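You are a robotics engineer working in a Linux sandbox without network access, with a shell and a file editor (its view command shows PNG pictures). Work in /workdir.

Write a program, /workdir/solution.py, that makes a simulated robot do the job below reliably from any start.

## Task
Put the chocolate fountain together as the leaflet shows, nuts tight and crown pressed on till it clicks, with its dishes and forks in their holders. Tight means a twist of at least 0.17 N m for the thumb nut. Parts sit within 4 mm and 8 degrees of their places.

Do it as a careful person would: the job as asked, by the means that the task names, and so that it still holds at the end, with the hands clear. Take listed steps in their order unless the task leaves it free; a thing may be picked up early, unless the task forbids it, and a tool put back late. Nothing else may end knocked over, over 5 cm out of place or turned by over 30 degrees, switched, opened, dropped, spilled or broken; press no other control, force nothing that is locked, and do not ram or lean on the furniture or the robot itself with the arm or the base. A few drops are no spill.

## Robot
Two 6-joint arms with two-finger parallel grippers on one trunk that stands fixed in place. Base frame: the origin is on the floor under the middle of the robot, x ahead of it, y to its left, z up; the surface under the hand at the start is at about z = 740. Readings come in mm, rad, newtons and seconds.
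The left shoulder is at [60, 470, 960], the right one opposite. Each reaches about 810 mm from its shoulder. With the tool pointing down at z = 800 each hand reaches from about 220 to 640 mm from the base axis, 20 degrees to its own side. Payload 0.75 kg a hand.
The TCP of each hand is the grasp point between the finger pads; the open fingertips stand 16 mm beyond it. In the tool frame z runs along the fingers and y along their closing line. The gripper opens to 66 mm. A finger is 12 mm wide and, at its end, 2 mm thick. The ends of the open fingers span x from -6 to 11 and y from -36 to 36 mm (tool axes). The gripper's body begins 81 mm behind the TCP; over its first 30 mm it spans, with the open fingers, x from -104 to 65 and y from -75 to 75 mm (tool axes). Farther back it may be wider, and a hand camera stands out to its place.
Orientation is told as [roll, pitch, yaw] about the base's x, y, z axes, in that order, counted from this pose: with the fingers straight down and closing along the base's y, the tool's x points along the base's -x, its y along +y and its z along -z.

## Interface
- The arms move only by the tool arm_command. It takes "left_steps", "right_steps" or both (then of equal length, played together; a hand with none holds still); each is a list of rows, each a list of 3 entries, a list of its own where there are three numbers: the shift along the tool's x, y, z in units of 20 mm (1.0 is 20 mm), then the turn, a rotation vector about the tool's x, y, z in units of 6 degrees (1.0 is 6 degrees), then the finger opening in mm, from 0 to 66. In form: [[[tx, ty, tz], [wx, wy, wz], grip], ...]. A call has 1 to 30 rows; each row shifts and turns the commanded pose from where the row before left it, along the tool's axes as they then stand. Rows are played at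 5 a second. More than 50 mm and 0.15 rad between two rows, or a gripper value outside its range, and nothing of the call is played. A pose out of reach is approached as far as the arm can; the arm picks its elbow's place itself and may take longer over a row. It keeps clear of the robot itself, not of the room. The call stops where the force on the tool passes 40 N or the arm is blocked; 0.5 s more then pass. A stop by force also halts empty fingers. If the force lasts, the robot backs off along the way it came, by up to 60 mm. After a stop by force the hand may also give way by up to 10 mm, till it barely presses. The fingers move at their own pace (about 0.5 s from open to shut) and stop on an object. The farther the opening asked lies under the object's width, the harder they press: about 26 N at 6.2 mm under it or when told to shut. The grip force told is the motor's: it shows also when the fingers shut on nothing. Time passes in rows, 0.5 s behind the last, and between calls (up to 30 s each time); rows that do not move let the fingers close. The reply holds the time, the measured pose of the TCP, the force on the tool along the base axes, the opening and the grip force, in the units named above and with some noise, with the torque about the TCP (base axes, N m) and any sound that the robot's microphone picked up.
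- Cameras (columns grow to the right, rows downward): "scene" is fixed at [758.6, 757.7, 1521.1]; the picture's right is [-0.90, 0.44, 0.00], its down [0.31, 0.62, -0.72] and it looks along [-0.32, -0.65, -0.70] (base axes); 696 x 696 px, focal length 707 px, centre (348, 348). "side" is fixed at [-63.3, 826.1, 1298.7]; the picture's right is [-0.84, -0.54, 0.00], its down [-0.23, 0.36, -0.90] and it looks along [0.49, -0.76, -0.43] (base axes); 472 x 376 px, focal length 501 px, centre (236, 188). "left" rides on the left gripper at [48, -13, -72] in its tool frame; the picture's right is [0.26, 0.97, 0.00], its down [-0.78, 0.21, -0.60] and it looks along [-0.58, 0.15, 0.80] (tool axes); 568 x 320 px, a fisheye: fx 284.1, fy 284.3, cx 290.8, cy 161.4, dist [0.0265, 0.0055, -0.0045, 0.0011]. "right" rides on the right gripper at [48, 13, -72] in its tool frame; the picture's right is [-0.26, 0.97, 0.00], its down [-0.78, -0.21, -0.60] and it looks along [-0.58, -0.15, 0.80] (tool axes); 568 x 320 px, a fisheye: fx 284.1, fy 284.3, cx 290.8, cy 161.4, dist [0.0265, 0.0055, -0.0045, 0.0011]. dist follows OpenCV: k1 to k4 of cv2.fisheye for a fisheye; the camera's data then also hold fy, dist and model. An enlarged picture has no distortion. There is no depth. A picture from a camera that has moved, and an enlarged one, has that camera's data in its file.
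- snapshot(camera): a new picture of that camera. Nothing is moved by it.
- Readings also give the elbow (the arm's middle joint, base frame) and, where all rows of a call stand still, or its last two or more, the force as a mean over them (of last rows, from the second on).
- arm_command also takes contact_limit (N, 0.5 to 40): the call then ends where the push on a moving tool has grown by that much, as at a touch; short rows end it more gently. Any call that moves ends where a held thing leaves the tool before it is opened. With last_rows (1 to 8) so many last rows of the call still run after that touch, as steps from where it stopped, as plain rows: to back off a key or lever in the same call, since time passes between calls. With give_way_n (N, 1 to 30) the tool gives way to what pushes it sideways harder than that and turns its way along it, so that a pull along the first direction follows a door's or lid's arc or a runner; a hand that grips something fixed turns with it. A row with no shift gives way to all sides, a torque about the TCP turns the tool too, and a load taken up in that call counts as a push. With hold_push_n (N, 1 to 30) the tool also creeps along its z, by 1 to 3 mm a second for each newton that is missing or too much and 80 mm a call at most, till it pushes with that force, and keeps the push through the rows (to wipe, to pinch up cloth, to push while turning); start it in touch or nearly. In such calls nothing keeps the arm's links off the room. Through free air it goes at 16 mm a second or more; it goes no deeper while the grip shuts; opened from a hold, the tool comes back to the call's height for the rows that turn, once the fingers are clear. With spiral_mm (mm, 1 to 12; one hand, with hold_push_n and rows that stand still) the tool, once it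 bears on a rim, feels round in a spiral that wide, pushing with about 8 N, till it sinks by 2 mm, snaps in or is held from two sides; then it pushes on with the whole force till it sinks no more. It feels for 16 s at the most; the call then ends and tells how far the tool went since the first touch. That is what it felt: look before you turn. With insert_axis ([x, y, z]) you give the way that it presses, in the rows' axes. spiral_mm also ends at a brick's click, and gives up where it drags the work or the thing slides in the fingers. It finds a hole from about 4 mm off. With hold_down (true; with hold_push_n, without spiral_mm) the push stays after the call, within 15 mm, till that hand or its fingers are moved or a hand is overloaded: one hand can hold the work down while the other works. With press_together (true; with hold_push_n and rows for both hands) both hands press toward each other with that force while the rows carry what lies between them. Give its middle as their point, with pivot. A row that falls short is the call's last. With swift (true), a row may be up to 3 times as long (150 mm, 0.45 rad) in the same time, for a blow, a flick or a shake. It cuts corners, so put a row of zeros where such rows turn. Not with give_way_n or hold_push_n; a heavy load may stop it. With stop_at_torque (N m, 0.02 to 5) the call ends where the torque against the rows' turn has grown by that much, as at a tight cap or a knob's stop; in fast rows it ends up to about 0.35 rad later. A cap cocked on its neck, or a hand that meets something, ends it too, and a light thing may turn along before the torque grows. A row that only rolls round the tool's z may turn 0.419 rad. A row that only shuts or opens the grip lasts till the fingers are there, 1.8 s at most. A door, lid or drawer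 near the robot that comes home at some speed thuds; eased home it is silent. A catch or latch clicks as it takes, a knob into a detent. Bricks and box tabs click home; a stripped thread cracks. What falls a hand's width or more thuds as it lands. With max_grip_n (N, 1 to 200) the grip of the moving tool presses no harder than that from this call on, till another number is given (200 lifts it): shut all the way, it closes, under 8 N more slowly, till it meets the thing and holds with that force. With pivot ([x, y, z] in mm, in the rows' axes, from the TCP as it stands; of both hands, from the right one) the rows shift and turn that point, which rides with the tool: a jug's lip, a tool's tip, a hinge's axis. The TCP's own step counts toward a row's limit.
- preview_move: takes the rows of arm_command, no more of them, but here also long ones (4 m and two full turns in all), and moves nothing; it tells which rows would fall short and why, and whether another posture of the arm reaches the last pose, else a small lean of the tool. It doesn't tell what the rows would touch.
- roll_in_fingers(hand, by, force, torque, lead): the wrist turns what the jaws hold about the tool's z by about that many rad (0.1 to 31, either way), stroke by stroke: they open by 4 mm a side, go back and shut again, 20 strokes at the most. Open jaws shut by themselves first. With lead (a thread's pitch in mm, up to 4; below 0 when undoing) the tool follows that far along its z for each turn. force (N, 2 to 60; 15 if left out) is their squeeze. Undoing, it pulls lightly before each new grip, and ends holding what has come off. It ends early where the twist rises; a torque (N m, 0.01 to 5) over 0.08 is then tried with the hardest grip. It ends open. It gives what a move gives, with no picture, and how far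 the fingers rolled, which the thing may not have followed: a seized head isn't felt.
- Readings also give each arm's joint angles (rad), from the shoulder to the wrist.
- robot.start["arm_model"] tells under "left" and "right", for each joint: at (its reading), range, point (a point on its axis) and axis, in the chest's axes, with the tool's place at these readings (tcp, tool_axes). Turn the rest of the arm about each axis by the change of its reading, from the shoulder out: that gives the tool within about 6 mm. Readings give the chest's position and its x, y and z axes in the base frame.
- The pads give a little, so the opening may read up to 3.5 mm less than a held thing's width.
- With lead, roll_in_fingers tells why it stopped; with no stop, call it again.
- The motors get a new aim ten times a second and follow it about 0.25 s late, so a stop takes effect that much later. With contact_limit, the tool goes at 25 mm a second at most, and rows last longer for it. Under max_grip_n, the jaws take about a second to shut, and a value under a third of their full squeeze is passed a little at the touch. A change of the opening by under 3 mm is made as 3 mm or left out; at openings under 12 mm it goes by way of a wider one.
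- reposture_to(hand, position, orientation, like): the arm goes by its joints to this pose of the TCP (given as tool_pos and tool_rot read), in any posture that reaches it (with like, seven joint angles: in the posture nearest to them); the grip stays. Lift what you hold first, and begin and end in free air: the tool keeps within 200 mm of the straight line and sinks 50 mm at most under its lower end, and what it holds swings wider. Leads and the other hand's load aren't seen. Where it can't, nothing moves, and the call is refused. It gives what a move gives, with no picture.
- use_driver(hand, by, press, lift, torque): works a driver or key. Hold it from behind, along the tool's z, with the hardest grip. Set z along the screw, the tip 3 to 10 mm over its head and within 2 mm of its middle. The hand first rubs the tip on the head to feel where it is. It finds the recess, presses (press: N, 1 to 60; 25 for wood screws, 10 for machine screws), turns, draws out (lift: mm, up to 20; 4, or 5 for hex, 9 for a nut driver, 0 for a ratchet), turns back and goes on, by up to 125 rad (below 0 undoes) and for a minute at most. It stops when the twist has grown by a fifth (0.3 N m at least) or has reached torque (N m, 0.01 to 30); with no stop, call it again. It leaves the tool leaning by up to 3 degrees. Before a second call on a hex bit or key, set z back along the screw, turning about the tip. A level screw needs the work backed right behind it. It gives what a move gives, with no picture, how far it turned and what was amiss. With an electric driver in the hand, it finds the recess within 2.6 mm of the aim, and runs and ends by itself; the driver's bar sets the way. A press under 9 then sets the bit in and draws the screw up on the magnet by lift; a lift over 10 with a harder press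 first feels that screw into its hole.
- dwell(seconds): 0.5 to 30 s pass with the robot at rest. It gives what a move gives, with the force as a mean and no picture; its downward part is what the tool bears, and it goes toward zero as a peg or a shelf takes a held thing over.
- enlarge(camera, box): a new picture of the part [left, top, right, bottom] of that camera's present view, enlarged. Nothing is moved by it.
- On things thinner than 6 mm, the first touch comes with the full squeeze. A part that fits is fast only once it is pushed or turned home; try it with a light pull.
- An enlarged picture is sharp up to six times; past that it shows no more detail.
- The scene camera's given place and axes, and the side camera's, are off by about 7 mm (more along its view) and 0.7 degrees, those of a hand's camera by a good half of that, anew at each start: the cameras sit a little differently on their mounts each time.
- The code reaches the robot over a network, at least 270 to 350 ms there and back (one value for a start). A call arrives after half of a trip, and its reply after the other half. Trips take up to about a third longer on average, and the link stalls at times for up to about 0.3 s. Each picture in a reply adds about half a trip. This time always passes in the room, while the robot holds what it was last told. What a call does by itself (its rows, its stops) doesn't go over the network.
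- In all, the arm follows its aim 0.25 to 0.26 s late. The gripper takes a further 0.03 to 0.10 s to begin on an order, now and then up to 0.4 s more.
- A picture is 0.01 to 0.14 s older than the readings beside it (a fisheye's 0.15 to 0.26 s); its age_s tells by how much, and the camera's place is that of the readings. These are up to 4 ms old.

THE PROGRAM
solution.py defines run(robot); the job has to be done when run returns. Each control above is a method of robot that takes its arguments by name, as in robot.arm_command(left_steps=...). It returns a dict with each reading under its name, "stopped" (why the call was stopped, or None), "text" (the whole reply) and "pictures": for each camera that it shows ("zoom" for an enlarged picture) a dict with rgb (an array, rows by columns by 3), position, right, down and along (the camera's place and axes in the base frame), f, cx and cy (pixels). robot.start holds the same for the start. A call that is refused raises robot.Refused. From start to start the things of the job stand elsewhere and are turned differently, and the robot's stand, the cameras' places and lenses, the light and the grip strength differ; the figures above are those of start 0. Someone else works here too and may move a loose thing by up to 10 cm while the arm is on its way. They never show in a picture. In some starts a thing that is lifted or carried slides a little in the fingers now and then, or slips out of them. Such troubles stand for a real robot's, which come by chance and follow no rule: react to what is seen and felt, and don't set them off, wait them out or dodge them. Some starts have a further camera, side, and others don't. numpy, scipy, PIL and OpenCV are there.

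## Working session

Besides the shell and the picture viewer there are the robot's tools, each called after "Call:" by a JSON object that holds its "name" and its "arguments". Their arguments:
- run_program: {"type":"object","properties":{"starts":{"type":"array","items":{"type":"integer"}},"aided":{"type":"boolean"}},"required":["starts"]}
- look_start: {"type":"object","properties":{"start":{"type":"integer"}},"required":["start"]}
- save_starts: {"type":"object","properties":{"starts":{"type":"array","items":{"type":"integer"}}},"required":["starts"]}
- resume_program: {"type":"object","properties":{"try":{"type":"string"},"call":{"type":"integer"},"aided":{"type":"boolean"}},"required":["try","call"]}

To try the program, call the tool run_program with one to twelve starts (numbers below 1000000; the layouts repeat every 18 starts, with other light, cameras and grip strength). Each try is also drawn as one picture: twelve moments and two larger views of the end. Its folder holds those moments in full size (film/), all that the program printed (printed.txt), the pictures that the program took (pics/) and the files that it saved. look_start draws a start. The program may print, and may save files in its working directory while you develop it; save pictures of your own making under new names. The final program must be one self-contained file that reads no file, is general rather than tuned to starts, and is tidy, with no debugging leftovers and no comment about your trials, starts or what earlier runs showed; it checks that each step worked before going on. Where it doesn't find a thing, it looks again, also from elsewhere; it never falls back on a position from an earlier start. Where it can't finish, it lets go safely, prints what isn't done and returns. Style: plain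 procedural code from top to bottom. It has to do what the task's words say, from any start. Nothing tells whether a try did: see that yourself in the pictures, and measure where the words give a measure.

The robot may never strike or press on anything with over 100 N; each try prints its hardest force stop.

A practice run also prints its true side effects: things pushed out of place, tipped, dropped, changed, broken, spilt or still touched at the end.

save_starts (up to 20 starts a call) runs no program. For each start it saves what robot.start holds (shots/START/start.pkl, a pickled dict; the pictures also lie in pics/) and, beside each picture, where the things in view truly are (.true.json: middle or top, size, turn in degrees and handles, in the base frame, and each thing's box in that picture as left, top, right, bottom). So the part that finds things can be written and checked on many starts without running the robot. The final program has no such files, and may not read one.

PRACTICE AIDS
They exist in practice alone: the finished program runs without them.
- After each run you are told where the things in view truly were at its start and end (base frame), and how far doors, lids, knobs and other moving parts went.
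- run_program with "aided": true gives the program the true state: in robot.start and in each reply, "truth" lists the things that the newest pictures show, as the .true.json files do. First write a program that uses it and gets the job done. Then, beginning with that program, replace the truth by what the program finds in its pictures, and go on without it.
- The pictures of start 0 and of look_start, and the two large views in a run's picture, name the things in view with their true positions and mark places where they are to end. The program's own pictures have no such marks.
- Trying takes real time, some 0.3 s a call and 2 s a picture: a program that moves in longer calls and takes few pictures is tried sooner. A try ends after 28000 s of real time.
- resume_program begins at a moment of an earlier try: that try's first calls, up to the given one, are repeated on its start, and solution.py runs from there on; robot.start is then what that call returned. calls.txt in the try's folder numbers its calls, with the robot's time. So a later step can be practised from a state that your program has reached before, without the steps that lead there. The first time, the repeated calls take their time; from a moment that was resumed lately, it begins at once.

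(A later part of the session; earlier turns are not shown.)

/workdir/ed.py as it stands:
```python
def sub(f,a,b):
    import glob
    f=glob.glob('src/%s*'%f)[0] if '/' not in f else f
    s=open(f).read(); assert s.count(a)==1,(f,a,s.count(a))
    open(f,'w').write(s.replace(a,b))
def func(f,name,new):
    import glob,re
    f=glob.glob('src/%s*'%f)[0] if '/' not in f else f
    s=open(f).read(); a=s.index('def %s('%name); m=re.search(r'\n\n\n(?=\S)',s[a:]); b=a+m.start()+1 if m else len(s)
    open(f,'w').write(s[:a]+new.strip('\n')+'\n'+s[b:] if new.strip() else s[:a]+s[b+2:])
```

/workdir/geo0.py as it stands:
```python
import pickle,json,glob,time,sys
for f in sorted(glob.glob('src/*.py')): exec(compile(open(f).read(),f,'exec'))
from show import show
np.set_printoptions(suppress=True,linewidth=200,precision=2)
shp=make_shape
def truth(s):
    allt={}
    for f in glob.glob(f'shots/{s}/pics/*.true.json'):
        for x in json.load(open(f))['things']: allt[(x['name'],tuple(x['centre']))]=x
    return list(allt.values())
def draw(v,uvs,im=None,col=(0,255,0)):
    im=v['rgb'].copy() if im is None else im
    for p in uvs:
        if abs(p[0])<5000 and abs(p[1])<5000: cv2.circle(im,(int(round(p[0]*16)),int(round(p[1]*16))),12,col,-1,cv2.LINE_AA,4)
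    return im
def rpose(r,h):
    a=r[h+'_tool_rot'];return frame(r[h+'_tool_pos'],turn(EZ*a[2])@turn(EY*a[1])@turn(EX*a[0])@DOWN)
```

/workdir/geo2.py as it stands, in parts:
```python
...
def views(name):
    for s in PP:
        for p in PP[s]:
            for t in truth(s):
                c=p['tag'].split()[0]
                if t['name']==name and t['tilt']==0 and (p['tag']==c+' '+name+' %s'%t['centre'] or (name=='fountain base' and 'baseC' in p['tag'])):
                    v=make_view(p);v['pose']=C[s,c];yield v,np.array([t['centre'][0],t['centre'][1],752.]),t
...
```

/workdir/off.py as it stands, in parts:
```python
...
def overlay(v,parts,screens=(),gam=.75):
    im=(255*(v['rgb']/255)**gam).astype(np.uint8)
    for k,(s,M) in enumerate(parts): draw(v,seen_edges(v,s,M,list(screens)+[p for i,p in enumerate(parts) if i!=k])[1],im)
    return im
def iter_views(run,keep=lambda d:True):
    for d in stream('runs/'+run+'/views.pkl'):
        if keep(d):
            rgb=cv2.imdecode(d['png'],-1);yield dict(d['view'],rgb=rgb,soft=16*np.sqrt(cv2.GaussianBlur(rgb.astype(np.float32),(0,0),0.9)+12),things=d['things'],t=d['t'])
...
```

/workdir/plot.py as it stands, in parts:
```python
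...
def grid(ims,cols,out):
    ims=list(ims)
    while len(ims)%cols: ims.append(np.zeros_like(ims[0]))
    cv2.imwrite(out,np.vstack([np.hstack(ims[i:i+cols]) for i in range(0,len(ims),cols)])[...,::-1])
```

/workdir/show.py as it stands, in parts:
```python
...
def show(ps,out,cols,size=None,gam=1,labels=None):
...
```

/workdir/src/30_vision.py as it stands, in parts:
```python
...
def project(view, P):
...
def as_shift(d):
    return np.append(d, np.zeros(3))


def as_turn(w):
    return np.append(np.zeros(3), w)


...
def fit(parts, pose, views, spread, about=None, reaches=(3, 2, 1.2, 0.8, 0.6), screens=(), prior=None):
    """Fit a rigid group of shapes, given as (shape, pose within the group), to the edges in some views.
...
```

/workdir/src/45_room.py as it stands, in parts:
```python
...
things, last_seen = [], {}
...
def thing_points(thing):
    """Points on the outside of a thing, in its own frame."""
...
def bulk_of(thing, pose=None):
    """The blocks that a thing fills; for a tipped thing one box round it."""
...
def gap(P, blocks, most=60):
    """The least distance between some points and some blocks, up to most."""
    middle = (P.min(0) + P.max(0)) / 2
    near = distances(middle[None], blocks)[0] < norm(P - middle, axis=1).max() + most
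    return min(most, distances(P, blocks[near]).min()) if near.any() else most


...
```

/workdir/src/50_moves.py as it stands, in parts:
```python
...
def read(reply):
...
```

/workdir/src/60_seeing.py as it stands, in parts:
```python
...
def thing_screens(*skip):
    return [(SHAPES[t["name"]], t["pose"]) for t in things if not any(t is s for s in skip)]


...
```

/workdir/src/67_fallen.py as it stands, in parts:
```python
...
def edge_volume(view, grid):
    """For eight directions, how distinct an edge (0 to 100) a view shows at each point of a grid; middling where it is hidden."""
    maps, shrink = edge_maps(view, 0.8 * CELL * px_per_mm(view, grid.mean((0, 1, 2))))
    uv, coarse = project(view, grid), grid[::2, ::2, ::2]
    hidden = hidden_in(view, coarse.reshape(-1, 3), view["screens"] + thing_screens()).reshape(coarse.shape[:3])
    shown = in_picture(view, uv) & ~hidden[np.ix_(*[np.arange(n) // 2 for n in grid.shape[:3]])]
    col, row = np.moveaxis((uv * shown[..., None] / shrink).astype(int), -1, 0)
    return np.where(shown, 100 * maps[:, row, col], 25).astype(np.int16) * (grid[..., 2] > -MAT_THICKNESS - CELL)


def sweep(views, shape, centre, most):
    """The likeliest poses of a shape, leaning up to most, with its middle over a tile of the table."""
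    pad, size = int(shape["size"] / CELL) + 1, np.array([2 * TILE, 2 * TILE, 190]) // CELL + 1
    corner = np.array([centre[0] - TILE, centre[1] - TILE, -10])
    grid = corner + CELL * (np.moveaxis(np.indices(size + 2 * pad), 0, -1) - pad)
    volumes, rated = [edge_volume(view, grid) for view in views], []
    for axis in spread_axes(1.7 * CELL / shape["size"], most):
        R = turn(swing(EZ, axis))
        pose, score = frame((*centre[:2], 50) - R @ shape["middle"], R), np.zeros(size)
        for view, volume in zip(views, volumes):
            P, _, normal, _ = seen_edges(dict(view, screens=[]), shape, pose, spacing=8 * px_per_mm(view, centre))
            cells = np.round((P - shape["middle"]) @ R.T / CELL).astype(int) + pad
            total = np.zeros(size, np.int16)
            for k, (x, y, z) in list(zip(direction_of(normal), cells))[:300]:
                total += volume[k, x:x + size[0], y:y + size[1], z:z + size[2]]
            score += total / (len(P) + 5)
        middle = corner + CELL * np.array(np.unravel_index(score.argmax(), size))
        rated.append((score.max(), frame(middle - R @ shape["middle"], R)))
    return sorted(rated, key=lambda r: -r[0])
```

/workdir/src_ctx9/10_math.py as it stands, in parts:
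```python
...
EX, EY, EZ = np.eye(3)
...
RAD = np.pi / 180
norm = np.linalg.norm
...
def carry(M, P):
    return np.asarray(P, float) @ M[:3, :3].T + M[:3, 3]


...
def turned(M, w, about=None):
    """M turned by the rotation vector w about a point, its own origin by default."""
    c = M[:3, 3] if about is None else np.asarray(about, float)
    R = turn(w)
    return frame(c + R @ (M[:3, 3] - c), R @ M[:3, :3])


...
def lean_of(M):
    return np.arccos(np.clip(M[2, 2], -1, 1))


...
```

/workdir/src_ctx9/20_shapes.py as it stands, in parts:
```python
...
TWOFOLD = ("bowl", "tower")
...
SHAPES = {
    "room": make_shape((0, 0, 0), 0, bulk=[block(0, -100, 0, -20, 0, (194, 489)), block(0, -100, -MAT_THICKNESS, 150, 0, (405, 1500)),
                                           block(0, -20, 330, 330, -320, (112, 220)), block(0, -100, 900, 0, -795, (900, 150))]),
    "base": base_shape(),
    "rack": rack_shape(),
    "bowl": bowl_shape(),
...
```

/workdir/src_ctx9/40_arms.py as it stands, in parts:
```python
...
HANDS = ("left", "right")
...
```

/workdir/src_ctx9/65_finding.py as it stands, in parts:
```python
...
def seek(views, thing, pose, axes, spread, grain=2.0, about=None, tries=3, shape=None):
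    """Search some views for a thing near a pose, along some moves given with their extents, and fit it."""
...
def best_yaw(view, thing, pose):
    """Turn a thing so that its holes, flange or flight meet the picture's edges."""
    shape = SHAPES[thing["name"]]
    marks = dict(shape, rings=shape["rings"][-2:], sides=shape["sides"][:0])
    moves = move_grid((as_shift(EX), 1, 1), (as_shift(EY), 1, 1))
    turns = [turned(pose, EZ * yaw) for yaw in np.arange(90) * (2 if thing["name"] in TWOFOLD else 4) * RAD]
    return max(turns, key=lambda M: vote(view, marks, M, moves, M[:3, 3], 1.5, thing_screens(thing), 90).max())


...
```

```bash
cd /workdir && cat >> src/67_fallen.py <<'E'


def is_resting(thing, pose):
    """Whether a thing at a pose would touch what is known, without being inside it."""
    P = carry(pose, thing_points(thing))
    return -9 < gap(P, np.vstack([bulk_of(t) for t in [room] + things if t is not thing])) < 7


def free_fit(views, thing, pose, far, shape=None):
    """Fit a thing that may lie in any way, within some distance of a pose."""
    size = SHAPES[thing["name"]]["size"]
    moves = [(as_shift(e), far) for e in np.eye(3)] + [(as_turn(pose[:3, k]), min(far / size, 9 * RAD)) for k in (0, 1)]
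    return seek(views, thing, pose, moves, [3, 3, 3] + [4 / size] * 3, far / 2, tries=2, shape=shape)


def fallen_fits(views, name, centre):
    thing = {"name": name}
    shape = dict(SHAPES[name], lines=[]) if name in TWOFOLD else SHAPES[name]
    starts = []
    ends = [(0, 0, 0), 2 * shape["middle"], shape["middle"]]
    for score, pose in sweep(views, shape, centre, 150 * RAD):
        if len(starts) < 12 and all(norm(carry(pose, ends) - carry(other, ends), axis=1).max() > 12 for _, other in starts):
            starts.append((score, pose))
    return [dict(free_fit(views, thing, pose, 4, shape), score=score) for score, pose in starts]
E
cat > t46.py <<'E'
exec(open('off.py').read())
import os
rng=np.random.default_rng(0);ims=[];lab=[]
cams=sys.argv[2].split(',') if len(sys.argv)>2 else ['scene','side','left','right']
for s in eval(sys.argv[1]):
    run='038_start%d'%s
    for k,x in enumerate(pickle.load(open('runs/%s/recs.pkl'%run,'rb'))):
        t=x['truth'];off=rng.uniform(-40,40,3)*[1,1,0]
        if not t or 'close' not in x or x['name']=='nut' or not(3<t['tilt']<170 or t['c'][2]>90): continue
        V=[v for v in iter_views(run,lambda d:d['id'] in x['close']) if v['name'] in cams]
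        things[:]=[{'name':n,'pose':p} for n,p in V[0]['things'] if n in SHAPES]
        t0=time.time();F=fallen_fits(V,x['name'],t['c']+off);dt=time.time()-t0
        th={'name':x['name']};mid=SHAPES[x['name']]['middle']
        F.sort(key=lambda f:-f['found'])
        print(s,k,x['name'],'tilt',t['tilt'],'%.0fs'%dt,' | '.join('%.2f n%d s%.0f d%.0f t%.0f%s'%(f['found'],f['count'],f['score']/len(V),norm(carry(f['pose'],mid)-t['c']),lean_of(f['pose'])/RAD,'' if is_resting(th,f['pose']) else ' X') for f in F[:4]),flush=True)
        ims.append(overlay([v for v in V if v['name'] in HANDS][0],[(SHAPES[x['name']],F[0]['pose'])],thing_screens()));lab.append('%d.%d %s'%(s,k,x['name']))
show(ims,'pics/m%s.png'%os.environ.get('M','1'),5,320,1,lab)
E
export OMP_NUM_THREADS=1 OPENBLAS_NUM_THREADS=1; (M=1 python3 t46.py 0,3,5,6,7,9 scene,left,right > o1 2>&1 &  M=2 python3 t46.py 13,17,4 scene,left,right > o2 2>&1; wait); cat o1 o2
```

```text
0 0 tower tilt 65 11s 0.72 n362 s57 d1 t65 X | 0.71 n360 s59 d1 t65 X | 0.63 n367 s54 d1 t67 X | 0.46 n368 s53 d5 t58 X
0 4 auger tilt 0 30s 0.51 n608 s42 d1 t0 | 0.48 n548 s39 d16 t0 X | 0.34 n586 s36 d2 t3 | 0.32 n560 s41 d90 t128 X
3 3 crown tilt 72 1s 0.60 n351 s31 d0 t71 | 0.40 n203 s32 d55 t109 X | 0.39 n229 s32 d57 t75 | 0.36 n319 s33 d77 t47 X
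3 4 auger tilt 0 32s 0.53 n471 s41 d2 t0 X | 0.39 n530 s42 d64 t28 | 0.38 n532 s41 d46 t29 X | 0.38 n605 s40 d42 t1
5 0 tower tilt 78 11s 0.68 n306 s48 d2 t78 X | 0.61 n287 s45 d9 t83 | 0.60 n289 s46 d9 t83 | 0.58 n315 s41 d3 t77 X
5 4 small tier tilt 21 2s 0.46 n307 s40 d2 t23 | 0.36 n119 s36 d45 t16 X | 0.31 n181 s34 d15 t108 | 0.28 n295 s34 d21 t30
6 0 tower tilt 94 13s 0.79 n301 s63 d2 t94 X | 0.66 n309 s55 d4 t93 X | 0.55 n290 s56 d3 t100 X | 0.52 n288 s56 d5 t103 X
6 3 auger tilt 0 32s 0.53 n604 s48 d1 t0 | 0.44 n604 s42 d14 t0 X | 0.31 n603 s41 d15 t7 X | 0.31 n537 s39 d32 t37 X
7 1 auger tilt 0 30s 0.45 n299 s40 d24 t2 X | 0.39 n373 s38 d50 t138 X | 0.36 n317 s38 d23 t5 X | 0.35 n299 s37 d24 t8 X
7 2 dish tilt 90 1s 0.63 n367 s34 d1 t90 | 0.62 n129 s28 d96 t124 X | 0.59 n32 s28 d99 t127 X | 0.56 n338 s31 d2 t92
7 3 fork tilt 90 4s 0.65 n53 s51 d102 t93 X | 0.48 n183 s50 d12 t110 | 0.47 n178 s50 d15 t112 | 0.44 n183 s51 d11 t105
9 0 tower tilt 103 11s 0.75 n341 s62 d1 t103 | 0.57 n307 s55 d4 t107 | 0.51 n327 s57 d3 t106 | 0.49 n357 s50 d2 t97
9 2 auger tilt 0 43s 0.54 n607 s43 d1 t0 | 0.54 n607 s39 d1 t0 | 0.35 n478 s39 d74 t123 | 0.34 n570 s39 d82 t48 X
13 1 auger tilt 90 30s 0.63 n478 s45 d1 t90 | 0.59 n435 s42 d30 t91 | 0.58 n444 s45 d15 t90 | 0.53 n492 s43 d0 t90
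13 2 large tier tilt 132 5s 0.50 n492 s45 d1 t132 | 0.21 n495 s43 d18 t55 | 0.20 n494 s36 d87 t101 | 0.19 n503 s36 d81 t94
13 3 small tier tilt 44 2s 0.49 n237 s38 d3 t44 | 0.32 n219 s34 d8 t52 | 0.29 n192 s37 d24 t30 X | 0.23 n207 s37 d21 t24
13 4 crown tilt 84 1s 0.65 n335 s33 d1 t84 | 0.42 n108 s36 d90 t125 X | 0.38 n91 s33 d90 t139 | 0.37 n102 s33 d103 t45 X
13 5 dish tilt 15 2s 0.52 n524 s61 d2 t15 | 0.44 n522 s53 d3 t11 | 0.35 n381 s47 d3 t157 | 0.33 n380 s46 d2 t112 X
13 6 fork tilt 4 4s 0.69 n198 s51 d1 t4 X | 0.37 n176 s53 d68 t23 X | 0.35 n179 s51 d65 t15 X | 0.34 n191 s53 d70 t89 X
17 0 tower tilt 70 10s 0.76 n325 s54 d1 t70 | 0.76 n324 s44 d1 t70 | 0.75 n324 s50 d1 t70 | 0.74 n321 s50 d1 t70
4 1 auger tilt 139 33s 0.54 n563 s44 d1 t139 | 0.49 n558 s42 d24 t41 | 0.48 n569 s39 d15 t139 | 0.42 n504 s41 d74 t136
```

View /workdir/pics/m1.png

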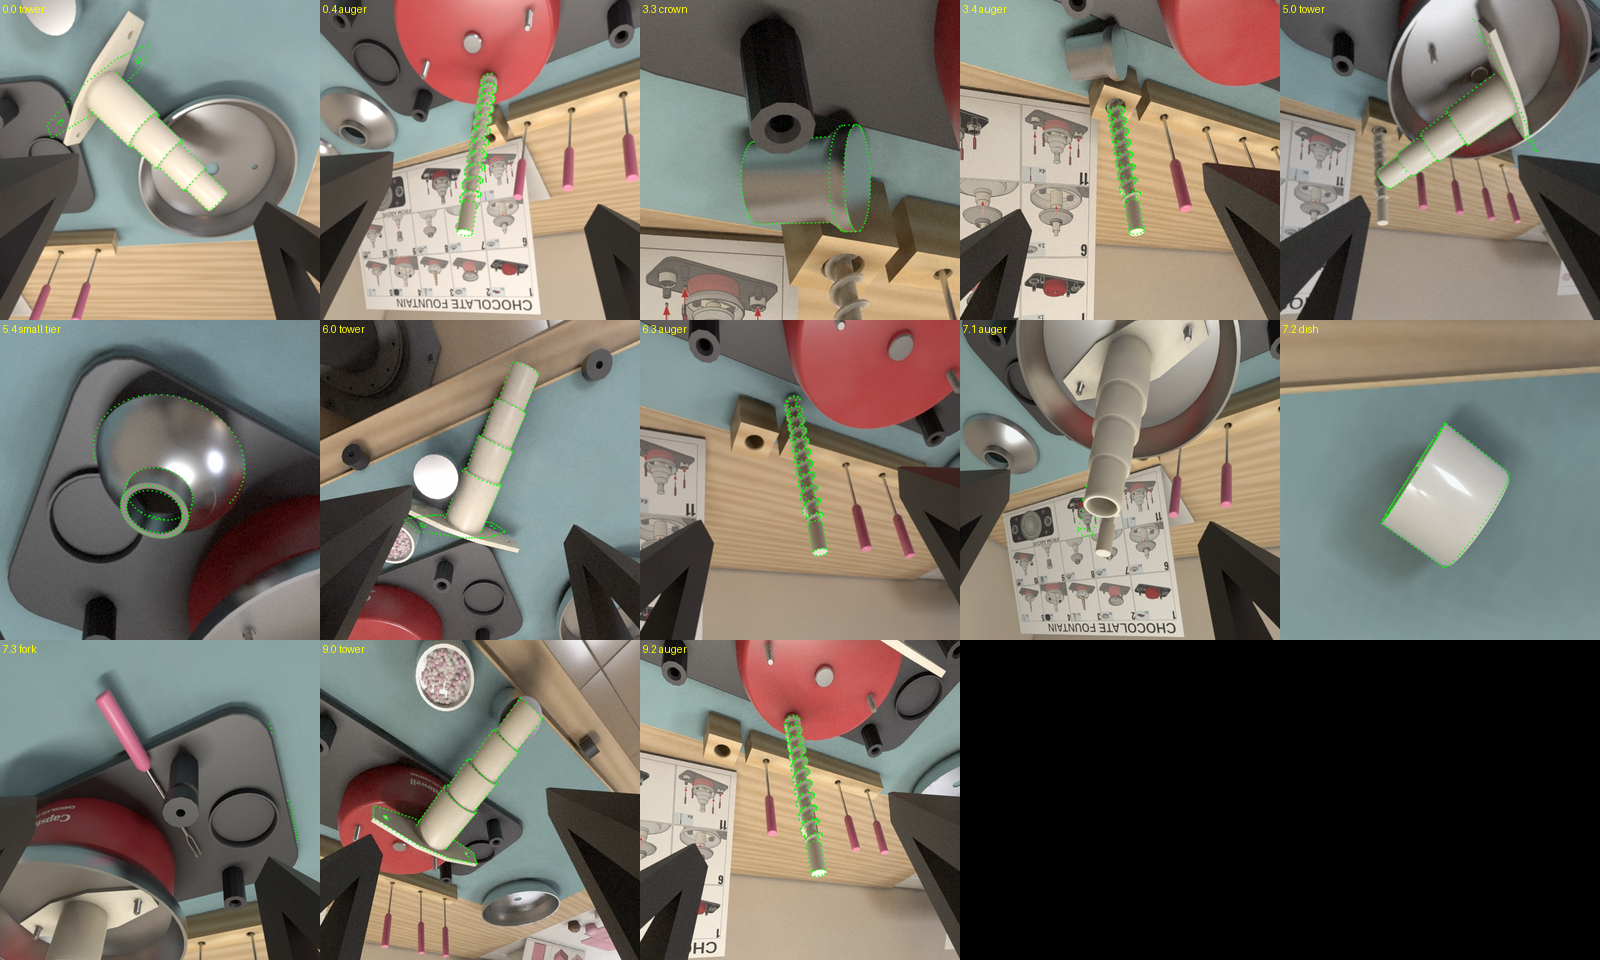

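```bash
cd /workdir && cat > e9.py <<'E'
from ed import *
sub('67','uv, coarse = project(view, grid), grid[::2, ::2, ::2]','uv, coarse = project(view, grid), grid[::2, ::2, ::2] + CELL * np.array([0.5, 0.5, 1.5])')
func('67','fallen_fits','''
def fallen_fits(views, name, centre):
    """Fits of a thing that lies or leans somewhere over a tile, the most convincing first."""
    thing, shape, starts = {"name": name}, SHAPES[name], []
    rough = dict(shape, lines=shape["lines"][::5] if name == "auger" else [])
    ends = [(0, 0, 0), 2 * shape["middle"]]
    for pose in sweep(views, rough, centre):
        if len(starts) < 14 and all(norm(carry(pose, ends) - carry(other, ends), axis=1).max() > 14 for other in starts):
            starts.append(pose)
    fits = sorted([free_fit(views, thing, pose, 4, None if name == "auger" else rough) for pose in starts], key=merit)[:-5:-1]
    if len(shape["lines"]):
        fits = [free_fit(views, thing, best_yaw(views[-1], thing, f["pose"]), 2) for f in fits]
    return sorted([f for f in fits if is_resting(thing, f["pose"])], key=merit)[::-1]
''')
sub('67','''def fallen_fits''','''def merit(best):
    return best["found"] * best["count"] / (best["count"] + 50)


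def fallen_fits''')
sub('67','def sweep(views, shape, centre, most):','def sweep(views, shape, centre):')
sub('67','"""The likeliest poses of a shape, leaning up to most, with its middle over a tile of the table."""','"""For each way that a shape may lean its likeliest pose over a tile of the table, the best first."""')
sub('67','shape["size"], most):','shape["size"], 150 * RAD):')
sub('67','return sorted(rated, key=lambda r: -r[0])','return [pose for _, pose in sorted(rated, key=lambda r: -r[0])]')
sub('65','turned(pose, EZ * yaw) for yaw in np.arange(90)','turned(pose, pose[:3, 2] * yaw) for yaw in np.arange(90)')
E
python3 e9.py
cat > t46.py <<'E'
exec(open('off.py').read())
import os
rng=np.random.default_rng(1);ims=[];lab=[]
NULL=len(sys.argv)>2
for s in eval(sys.argv[1]):
    run='038_start%d'%s
    for k,x in enumerate(pickle.load(open('runs/%s/recs.pkl'%run,'rb'))):
        t=x['truth'];off=rng.uniform(-40,40,3)*[1,1,0]
        if not t or 'close' not in x or not(3<t['tilt']<170 or t['c'][2]>60): continue
        A=list(iter_views(run,lambda d:d['id'] in x['close']+[x['over']]));over=A.pop(0)
        V=sorted([v for v in A if v['name']!='side'],key=lambda v:v['name'] in HANDS);fresh=[v for v in A if v['name']=='side']
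        things[:]=[{'name':n,'pose':p} for n,p in V[0]['things'] if n in SHAPES]
        for name in ([x['name']] if not NULL else [n for n in ('fork','crown','nut','small tier','dish') if n!=x['name'] and SHAPES[x['name']]['size']>70]):
            t0=time.time();F=fallen_fits(V,name,t['c']+off);dt=time.time()-t0
            th={'name':name};mid=SHAPES[name]['middle']
            def fr(f):
                g=fit([(SHAPES[name],np.eye(4))],f['pose'],fresh,[1.5]*3+[1.5/SHAPES[name]['size']]*3,reaches=(2,1.2,.8,.6),screens=thing_screens());return '%.2f/%d'%(g['found'],g['count'])
            print(s,k,name,'tilt',t['tilt'],'%.0fs'%dt,' | '.join('%.2f n%d d%.0f t%.0f fresh %s'%(f['found'],f['count'],norm(carry(f['pose'],mid)-t['c']),lean_of(f['pose'])/RAD,fr(f)) for f in F[:(1 if NULL else 3)]),flush=True)
            if F: ims.append(overlay(V[-1],[(SHAPES[name],F[0]['pose'])],thing_screens()));lab.append('%d.%d %s'%(s,k,name))
show(ims,'pics/m%s.png'%os.environ.get('M','1'),5,320,1,lab)
E
export OMP_NUM_THREADS=1 OPENBLAS_NUM_THREADS=1; (M=1 python3 t46.py 0,3,5,6,7,9 > o1 2>&1 &  (M=2 python3 t46.py 13,17,4; echo NULL; M=3 python3 t46.py 0,5,9,17 null) > o2 2>&1; wait); cat o1 o2
```

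```text
0 0 tower tilt 65 21s 0.77 n524 d1 t65 fresh 0.80/159 | 0.77 n524 d1 t65 fresh 0.81/159 | 0.77 n526 d1 t65 fresh 0.80/159
0 4 auger tilt 0 28s 0.55 n588 d1 t0 fresh 0.66/296 | 0.55 n588 d1 t0 fresh 0.66/296
3 0 tower tilt 0 21s 0.75 n499 d1 t0 fresh 0.86/173 | 0.75 n498 d1 t0 fresh 0.85/172 | 0.55 n498 d2 t1 fresh 0.60/175
3 2 nut tilt 0 1s 0.60 n270 d1 t1 fresh 0.91/70 | 0.33 n196 d47 t90 fresh 0.15/64
3 3 crown tilt 72 3s 
3 4 auger tilt 0 28s 
5 0 tower tilt 78 23s 0.66 n452 d1 t78 fresh 0.72/86 | 0.51 n453 d5 t76 fresh 0.34/80 | 0.49 n414 d8 t82 fresh 0.39/75
5 4 small tier tilt 21 3s 0.46 n298 d2 t21 fresh 0.00/0 | 0.30 n307 d3 t30 fresh 0.00/0 | 0.29 n230 d89 t124 fresh 0.00/0
6 0 tower tilt 94 24s 0.66 n450 d2 t94 fresh 0.78/169 | 0.65 n450 d2 t94 fresh 0.85/170 | 0.45 n403 d4 t103 fresh 0.44/168
6 2 nut tilt 90 1s 0.59 n112 d64 t95 fresh 0.52/24 | 0.47 n173 d14 t121 fresh 0.69/26 | 0.58 n79 d66 t127 fresh 0.58/21
6 3 auger tilt 0 26s 0.51 n581 d2 t0 fresh 0.69/232
7 1 auger tilt 0 31s 0.56 n345 d1 t0 fresh 0.66/218 | 0.56 n345 d1 t0 fresh 0.66/216 | 0.36 n435 d21 t139 fresh 0.37/187
7 2 dish tilt 90 3s 0.62 n370 d1 t90 fresh 0.66/110 | 0.56 n333 d2 t92 fresh 0.41/115 | 0.40 n387 d1 t89 fresh 0.42/160
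7 3 fork tilt 90 8s 0.49 n188 d7 t99 fresh 0.24/59 | 0.46 n179 d12 t113 fresh 0.30/59 | 0.48 n119 d9 t85 fresh 0.36/37
9 0 tower tilt 103 26s 0.72 n488 d1 t103 fresh 0.76/58 | 0.72 n490 d1 t103 fresh 0.75/60 | 0.45 n444 d7 t111 fresh 0.40/41
9 2 auger tilt 0 31s 0.53 n584 d0 t0 fresh 0.68/277 | 0.33 n496 d63 t126 fresh 0.25/258 | 0.31 n445 d47 t55 fresh 0.21/266
13 0 nut tilt 22 2s 0.77 n182 d2 t22 fresh 0.80/11 | 0.48 n175 d13 t21 fresh 0.24/22
13 1 auger tilt 90 31s 0.65 n459 d0 t90 fresh 0.66/201 | 0.53 n492 d0 t90 fresh 0.62/193 | 0.37 n488 d14 t97 fresh 0.36/197
13 2 large tier tilt 132 10s 0.50 n493 d1 t132 fresh 0.59/153 | 0.21 n482 d14 t136 fresh 0.22/153 | 0.21 n518 d26 t50 fresh 0.33/160
13 3 small tier tilt 44 4s 0.68 n240 d1 t44 fresh 0.93/72 | 0.33 n133 d27 t142 fresh 0.19/51
13 4 crown tilt 84 3s 0.65 n334 d1 t84 fresh 0.81/118 | 0.37 n341 d2 t88 fresh 0.41/120
13 5 dish tilt 15 4s 0.54 n523 d1 t16 fresh 0.66/148 | 0.40 n320 d7 t88 fresh 0.20/105 | 0.37 n416 d2 t161 fresh 0.51/101
13 6 fork tilt 4 8s 
17 0 tower tilt 70 23s 0.78 n432 d1 t70 fresh 0.81/162 | 0.78 n430 d1 t70 fresh 0.81/162 | 0.50 n432 d2 t71 fresh 0.70/167
4 0 nut tilt 21 2s 
4 1 auger tilt 139 31s 0.54 n543 d1 t139 fresh 0.53/97 | 0.47 n549 d17 t139 fresh 0.48/130 | 0.46 n544 d3 t41 fresh 0.38/70
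NULL
0 0 fork tilt 65 7s 0.38 n159 d23 t99 fresh 0.23/53
0 0 crown tilt 65 2s 0.40 n183 d3 t120 fresh 0.33/53
0 0 nut tilt 65 1s 
0 0 small tier tilt 65 3s 0.39 n145 d26 t74 fresh 0.15/75
0 0 dish tilt 65 2s 0.40 n139 d15 t101 fresh 0.23/78
0 4 fork tilt 0 6s 0.36 n96 d123 t93 fresh 0.12/35
0 4 crown tilt 0 2s 
0 4 nut tilt 0 1s 
0 4 small tier tilt 0 3s 0.35 n168 d88 t79 fresh 0.23/89
0 4 dish tilt 0 2s 0.34 n183 d96 t103 fresh 0.27/52
5 0 fork tilt 78 7s 0.42 n151 d21 t106 fresh 0.28/26
5 0 crown tilt 78 3s 0.45 n137 d75 t90 fresh 0.00/0
5 0 nut tilt 78 2s 
5 0 small tier tilt 78 4s 0.33 n194 d50 t54 fresh 0.24/71
5 0 dish tilt 78 3s 0.40 n171 d75 t49 fresh 0.17/43
9 0 fork tilt 103 8s 0.46 n122 d103 t116 fresh 0.00/0
9 0 crown tilt 103 3s 0.61 n73 d102 t6 fresh 0.62/18
9 0 nut tilt 103 1s 0.55 n97 d88 t155 fresh 0.20/29
9 0 small tier tilt 103 3s 
9 0 dish tilt 103 2s 0.68 n192 d100 t1 fresh 0.40/44
9 2 fork tilt 0 6s 0.39 n130 d105 t112 fresh 0.29/21
9 2 crown tilt 0 2s 
9 2 nut tilt 0 1s 0.43 n84 d74 t93 fresh 0.42/34
9 2 small tier tilt 0 3s 
9 2 dish tilt 0 2s 
17 0 fork tilt 70 6s 0.48 n124 d30 t111 fresh 0.13/49
17 0 crown tilt 70 2s 0.40 n148 d48 t9 fresh 0.27/44
17 0 nut tilt 70 1s 
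17 0 small tier tilt 70 3s 
17 0 dish tilt 70 2s 
```

```bash
cd /workdir && wc -l src/*.py && cat build.py && cat src/10_math.py src/20_shapes.py
```

```text
    85 src/10_math.py
   163 src/20_shapes.py
   286 src/30_vision.py
   114 src/40_arms.py
   157 src/45_room.py
   152 src/50_moves.py
   269 src/60_seeing.py
   155 src/65_finding.py
    74 src/67_fallen.py
   154 src/70_grasps.py
   184 src/80_handling.py
   153 src/85_seating.py
   111 src/88_fastening.py
   171 src/90_job.py
  2228 total
import glob,sys,base64,os
s=''.join(open(f).read() for f in sorted(glob.glob('src/*.py')))
if len(sys.argv)>1:
    s+='\n\n'+open('dev/lib.py').read()
    for a in sys.argv[1:]:
        if a.endswith('.pkl'): s+='\nSTATE=%r\n'%base64.b64encode(open(a,'rb').read())
        else: s+='\n\n'+open(f'dev/{a}.py').read()
open('solution.py','w').write(s)
compile(s,'solution.py','exec')
import itertools

import numpy as np
import cv2
from scipy.spatial import ConvexHull
from scipy.spatial.transform import Rotation


# ---------------------------------------------------------------- frames

EX, EY, EZ = np.eye(3)
DOWN = np.diag([-1.0, 1.0, -1.0])
RAD = np.pi / 180
norm = np.linalg.norm


def unit(v):
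    return v / np.maximum(norm(v, axis=-1, keepdims=True), 1e-12)


def turn(w):
    return cv2.Rodrigues(np.array(w, float))[0]


def turn_of(R):
    return Rotation.from_matrix(R).as_rotvec()


def frame(p=(0, 0, 0), R=None):
    M = np.eye(4)
    M[:3, 3] = p
    if R is not None:
        M[:3, :3] = R
    return M


def inverse(M):
    return frame(-M[:3, :3].T @ M[:3, 3], M[:3, :3].T)


def carry(M, P):
    return np.asarray(P, float) @ M[:3, :3].T + M[:3, 3]


def shifted(M, d):
    return frame(M[:3, 3] + d, M[:3, :3])


def turned(M, w, about=None):
    """M turned by the rotation vector w about a point, its own origin by default."""
    c = M[:3, 3] if about is None else np.asarray(about, float)
    R = turn(w)
    return frame(c + R @ (M[:3, 3] - c), R @ M[:3, :3])


def upright(p, yaw=0.0):
    return frame(p, turn(EZ * yaw))


def yaw_of(M):
    return np.arctan2(M[1, 0], M[0, 0])


def lean_of(M):
    return np.arccos(np.clip(M[2, 2], -1, 1))


def wrap(a, period=2 * np.pi):
    return (a + period / 2) % period - period / 2


def swing(a, b):
    """The smallest rotation vector that takes direction a to direction b."""
    c = np.cross(a, b)
    return unit(c) * np.arctan2(norm(c), np.dot(a, b))


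def blend(A, B, t):
    w = turn_of(B[:3, :3] @ A[:3, :3].T)
    return frame(A[:3, 3] + t * (B[:3, 3] - A[:3, 3]), turn(t * w) @ A[:3, :3])


def tool_axes(heading, tilt):
    """Fingers tilted up from straight down toward a heading, closing along a level line."""
    return turn(EZ * heading) @ turn(-EY * tilt) @ DOWN


# ---------------------------------------------------------------- shapes (mm, z up from the foot)

def make_shape(middle, size, rings=(), sides=(), lines=(), cones=(), hulls=(), bulk=()):
    """A shape within size of its middle: edges to look for (rings, outlines of cones, lines), surfaces that hide things
    (cones, convex hulls) and the room it takes up (blocks)."""
    return {"middle": np.array(middle, float), "size": size, "rings": np.array(rings, float).reshape(-1, 4),
            "sides": np.array(sides, float).reshape(-1, 6), "lines": np.array(lines, float).reshape(-1, 2, 3),
            "cones": np.array(cones, float).reshape(-1, 6), "hulls": list(hulls), "bulk": np.array(bulk, float).reshape(-1, 9)}


def block(r, z0, z1, x=0, y=0, half=(0, 0), hollow=-1e4):
    """An upright block: all within r of a rectangle, but for a hollow round its middle. The last number is its yaw."""
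    return (x, y, *half, r, hollow, z0, z1, 0)


def lathe(profile, x=0, y=0):
    return [(x, y, *a, *b) for a, b in zip(profile, profile[1:])]


def rings_at(points, x=0, y=0):
    return [(x, y, r, z) for r, z in points]


def outline(corners, z):
    return [((*corners[i - 1], z), (*corners[i], z)) for i in range(len(corners))]


def hull(points):
    return np.unique(np.round(ConvexHull(np.array(points, float)).equations, 6), axis=0)


def prism(corners, z0, z1):
    return hull([(*p, z) for p in corners for z in (z0, z1)])


def oblong(x0, x1, y0, y1):
    return [(x0, y0), (x1, y0), (x1, y1), (x0, y1)]


def turned_part(profile, rings, sides, bulk):
    r, h = np.max(profile, axis=0)
    return make_shape((0, 0, h / 2), np.hypot(r, h / 2), rings_at([profile[i] for i in rings]),
                      [lathe(profile)[i] for i in sides], cones=lathe(profile), bulk=bulk)


STUDS = [(0, 56), (0, -56)]
RINGS = [(0, 152), (0, -152)]
SOCKETS = [(64, 124), (-64, 124), (64, -124), (-64, -124)]
RACK = np.array([145, 0, 0])
RACK_HOLES = [(0, 0), (0, 60), (0, 120), (0, 180)]
AUGER_HOLE = (0, -60)
TRAY_TOP, SOCKET_TOP, MOTOR_TOP, STUD_TOP, FLANGE_TOP, TOWER_TOP = 12, 52, 70, 92, 78, 243
MAT_THICKNESS, MAT_EDGE = 12, -214
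TWOFOLD = ("bowl", "tower")
SLENDER = {"auger": 3 * RAD, "fork": 8 * RAD}


def base_shape():
    tray = [(sx * 58.2 + 29.3 * np.cos(a), sy * 160.5 + 29.3 * np.sin(a))
            for k, (sx, sy) in enumerate(((1, 1), (-1, 1), (-1, -1), (1, -1)))
            for a in (k + np.linspace(0, 1, 5)) * np.pi / 2]
    rings, sides = rings_at([(79.9, TRAY_TOP), (74.35, 68.45), (8.9, 74.9)]), []
    cones = lathe([(79.9, TRAY_TOP), (79.9, 52), (74.35, 68.45), (72, MOTOR_TOP), (8.9, MOTOR_TOP), (8.9, 74.9), (0, 74.9)])
    for x, y in STUDS:
        sides += lathe([(2.95, MOTOR_TOP + 2), (2.95, STUD_TOP - 2)], x, y)
        cones += lathe([(2.9, MOTOR_TOP), (2.9, STUD_TOP)], x, y)
    for x, y in RINGS:
        wall = [(26.6, TRAY_TOP), (27.7, 19.8), (28.9, 19.2), (29.4, TRAY_TOP)]
        rings += rings_at(wall, x, y)
        cones += lathe(wall, x, y)
    for x, y in SOCKETS:
        post = [(10.75, TRAY_TOP), (10.75, SOCKET_TOP), (6, SOCKET_TOP), (0, SOCKET_TOP)]
        rings += rings_at(post[:3], x, y)
        sides += lathe(post, x, y)[:1]
        cones += lathe(post, x, y)
    bulk = [block(30, 0, TRAY_TOP, half=(58, 160)), block(80, 0, MOTOR_TOP)] + [block(11, 0, SOCKET_TOP, *p) for p in SOCKETS]
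    bulk += [block(29.5, 0, 20, *p) for p in RINGS] + [block(3, 0, STUD_TOP, *p) for p in STUDS]
    return make_shape((0, 0, 30), 205, rings, sides, outline(tray, 11.3), cones, [prism(np.array(tray) * 0.995, 0, 11)], bulk)


def rack_shape():
    bar, stand = oblong(-14.05, 14.05, -25.1, 205.1), oblong(-20.05, 20.05, -80.05, -39.95)
    return make_shape((0, 60, 35), 155, [(x, y, 4.85, 35) for x, y in RACK_HOLES] + [(*AUGER_HOLE, 10.5, 40)],
                      lines=outline(bar, 35) + outline(stand, 40), hulls=[prism(bar, 0, 35), prism(stand, 0, 40)],
                      bulk=[block(0, 0, 35, 0, 90, (14, 115)), block(0, 0, 40, *AUGER_HOLE, (20, 20))])


def bowl_shape():
    shape = turned_part([(0, 3), (9.55, 3), (80, 3), (92.35, 22), (92.35, 36), (95, 36), (95, 22), (83, 0)], [1, 2, 4, 5], [],
                        [block(95, 0, 36, hollow=91), block(92, 0, 14, hollow=82), block(83, 0, 3)])
    shape["rings"] = np.vstack([shape["rings"], [(x, y, 3.55, 3) for x, y in STUDS]])
    return shape


def tower_shape():
    shape = turned_part([(22, 5), (22, 64.9), (19, 64.9), (19, 100.9), (16, 100.9), (16, 136.9), (13.45, 136.9),
                         (13.45, 170), (11, 170)], [1, 3, 5, 7, 8], [0, 2, 4, 6],
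                        [block(22, 0, 5, half=(0, 48)), block(22, 0, 65), block(19, 0, 101), block(16, 0, 137), block(13.5, 0, 170)])
    flange = [(-12, 70), (12, 70), (26, 20), (26, -20), (12, -70), (-12, -70), (-26, -20), (-26, 20)]
    shape["rings"] = np.vstack([shape["rings"], [(x, y, 3.5, 5) for x, y in STUDS]])
    return dict(shape, size=112, lines=np.array(outline(flange, 5), float), hulls=[prism(flange, 0, 5)])


def auger_shape():
    shape = turned_part([(4.5, 0), (4.5, 158), (6.45, 159.5), (6.45, 185.3), (6.2, 185.9), (0, 185.9)], [2, 4], [0, 2],
                        [block(9, 0, 157), block(6.5, 0, 186)])
    a = -np.arange(126) * np.pi / 6
    flights = [np.column_stack([9.05 * np.sin(a), -9.05 * np.cos(a), top + a / (2 * np.pi) * 14.6]) for top in (157.1, 155.8)]
    return dict(shape, lines=np.array([pair for flight in flights for pair in zip(flight, flight[1:])]))


def tier_shape(skirt, bore):
    return turned_part([(skirt - 0.1, 0), (skirt - 4.05, 9), ((skirt + bore) / 2, 17), (bore + 3.05, 22), (bore + 3.05, 34),
                        (bore, 34)], [0, 3, 4, 5] + [1] * (skirt > 60), [3],
                       [block(skirt, 0, 9), block((skirt + bore) / 2, 0, 17), block(bore + 3, 0, 34)])


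def slab(z, x0, x1, y0, y1):
    return [(x, y, z) for x, y in oblong(x0, x1, y0, y1)]


def finger_pieces(opening):
    """Corners of the convex pieces of both fingers, in the tool's frame."""
    root = slab(-36, -22.5, 17.7, 5.5, 26)
    pieces = (slab(TIP[2], -1.2, 8, 0, 2) + root, root + slab(-47, -27, 26, 5.5, 30) + slab(-57, -27, 26, 5.5, 31) + slab(-81, -20, 17, 5.5, 31))
    return [(np.array(p) + EY * opening / 2) * [1, side, 1] for side in (-1, 1) for p in pieces]


def body_pieces(hand):
    """Corners of the gripper's rail, counterweight, camera and neck."""
    y = -13 if hand == "left" else 13
    return [np.array(p, float) for p in (
        slab(-81, -24, 22, -75, 75) + slab(-111, -24, 22, -75, 75) + slab(-111, -36, 36, -20, 20),
        [(x, side * 24, z) for x, z in ((-103, -95), (-62, -113), (-117, -123), (-74, -143)) for side in (-1, 1)],
        slab(-70, 44, 54, y - 8, y + 8) + slab(-82, 40, 66, y - 13, y + 13) + slab(-94, 48, 62, y - 10, y + 10),
        slab(-111, -45, 22, -27, 27) + slab(-215, -45, 22, -27, 27))]


def fingers_shape(opening):
    outlines = [((-1.16, -0.1, 15.7), (-20.1, 5.1, -30)), ((8.04, -0.1, 15.7), (-1.16, -0.1, 15.7)), ((8.04, 2, 15.7), (16.46, 23.06, -30))]
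    return make_shape(TIP, 130, lines=[(np.array(line) + EY * opening / 2) * [1, side, 1] for side in (-1, 1) for line in outlines])


TIP = np.array([3.4, 0, 15.7])
SHAPES = {
    "room": make_shape((0, 0, 0), 0, bulk=[block(0, -100, 0, -20, 0, (194, 489)), block(0, -100, -MAT_THICKNESS, 150, 0, (405, 1500)),
                                           block(0, -20, 330, 330, -320, (112, 220)), block(0, -100, 900, 0, -795, (900, 150))]),
    "base": base_shape(),
    "rack": rack_shape(),
    "bowl": bowl_shape(),
    "tower": tower_shape(),
    "nut": turned_part([(3.25, 0), (12.2, 0), (12.2, 14), (3.25, 14)], [0, 1, 2, 3], [1], [block(12.3, 0, 14)]),
    "auger": auger_shape(),
    "large tier": tier_shape(64, 19.5),
    "medium tier": tier_shape(52, 16.5),
    "small tier": tier_shape(40, 14),
    "crown": turned_part([(17.5, 0), (17.5, 35), (21.45, 40), (21.45, 46), (0, 46)], [0, 2, 3], [0, 2], [block(21.5, 0, 46)]),
    "dish": turned_part([(25.4, 1.35), (25.5, 36), (22.85, 36), (0, 36)], [0, 1, 2], [0], [block(25.5, 0, 36)]),
    "fork": turned_part([(1.75, 24), (1.75, 99.6), (3.8, 99.6), (5.95, 104), (5.95, 156.7), (5, 157.8), (0, 157.8)], [2, 5], [0, 2, 3],
                        [block(2.5, 0, 100), block(6, 100, 158)]),
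}
```

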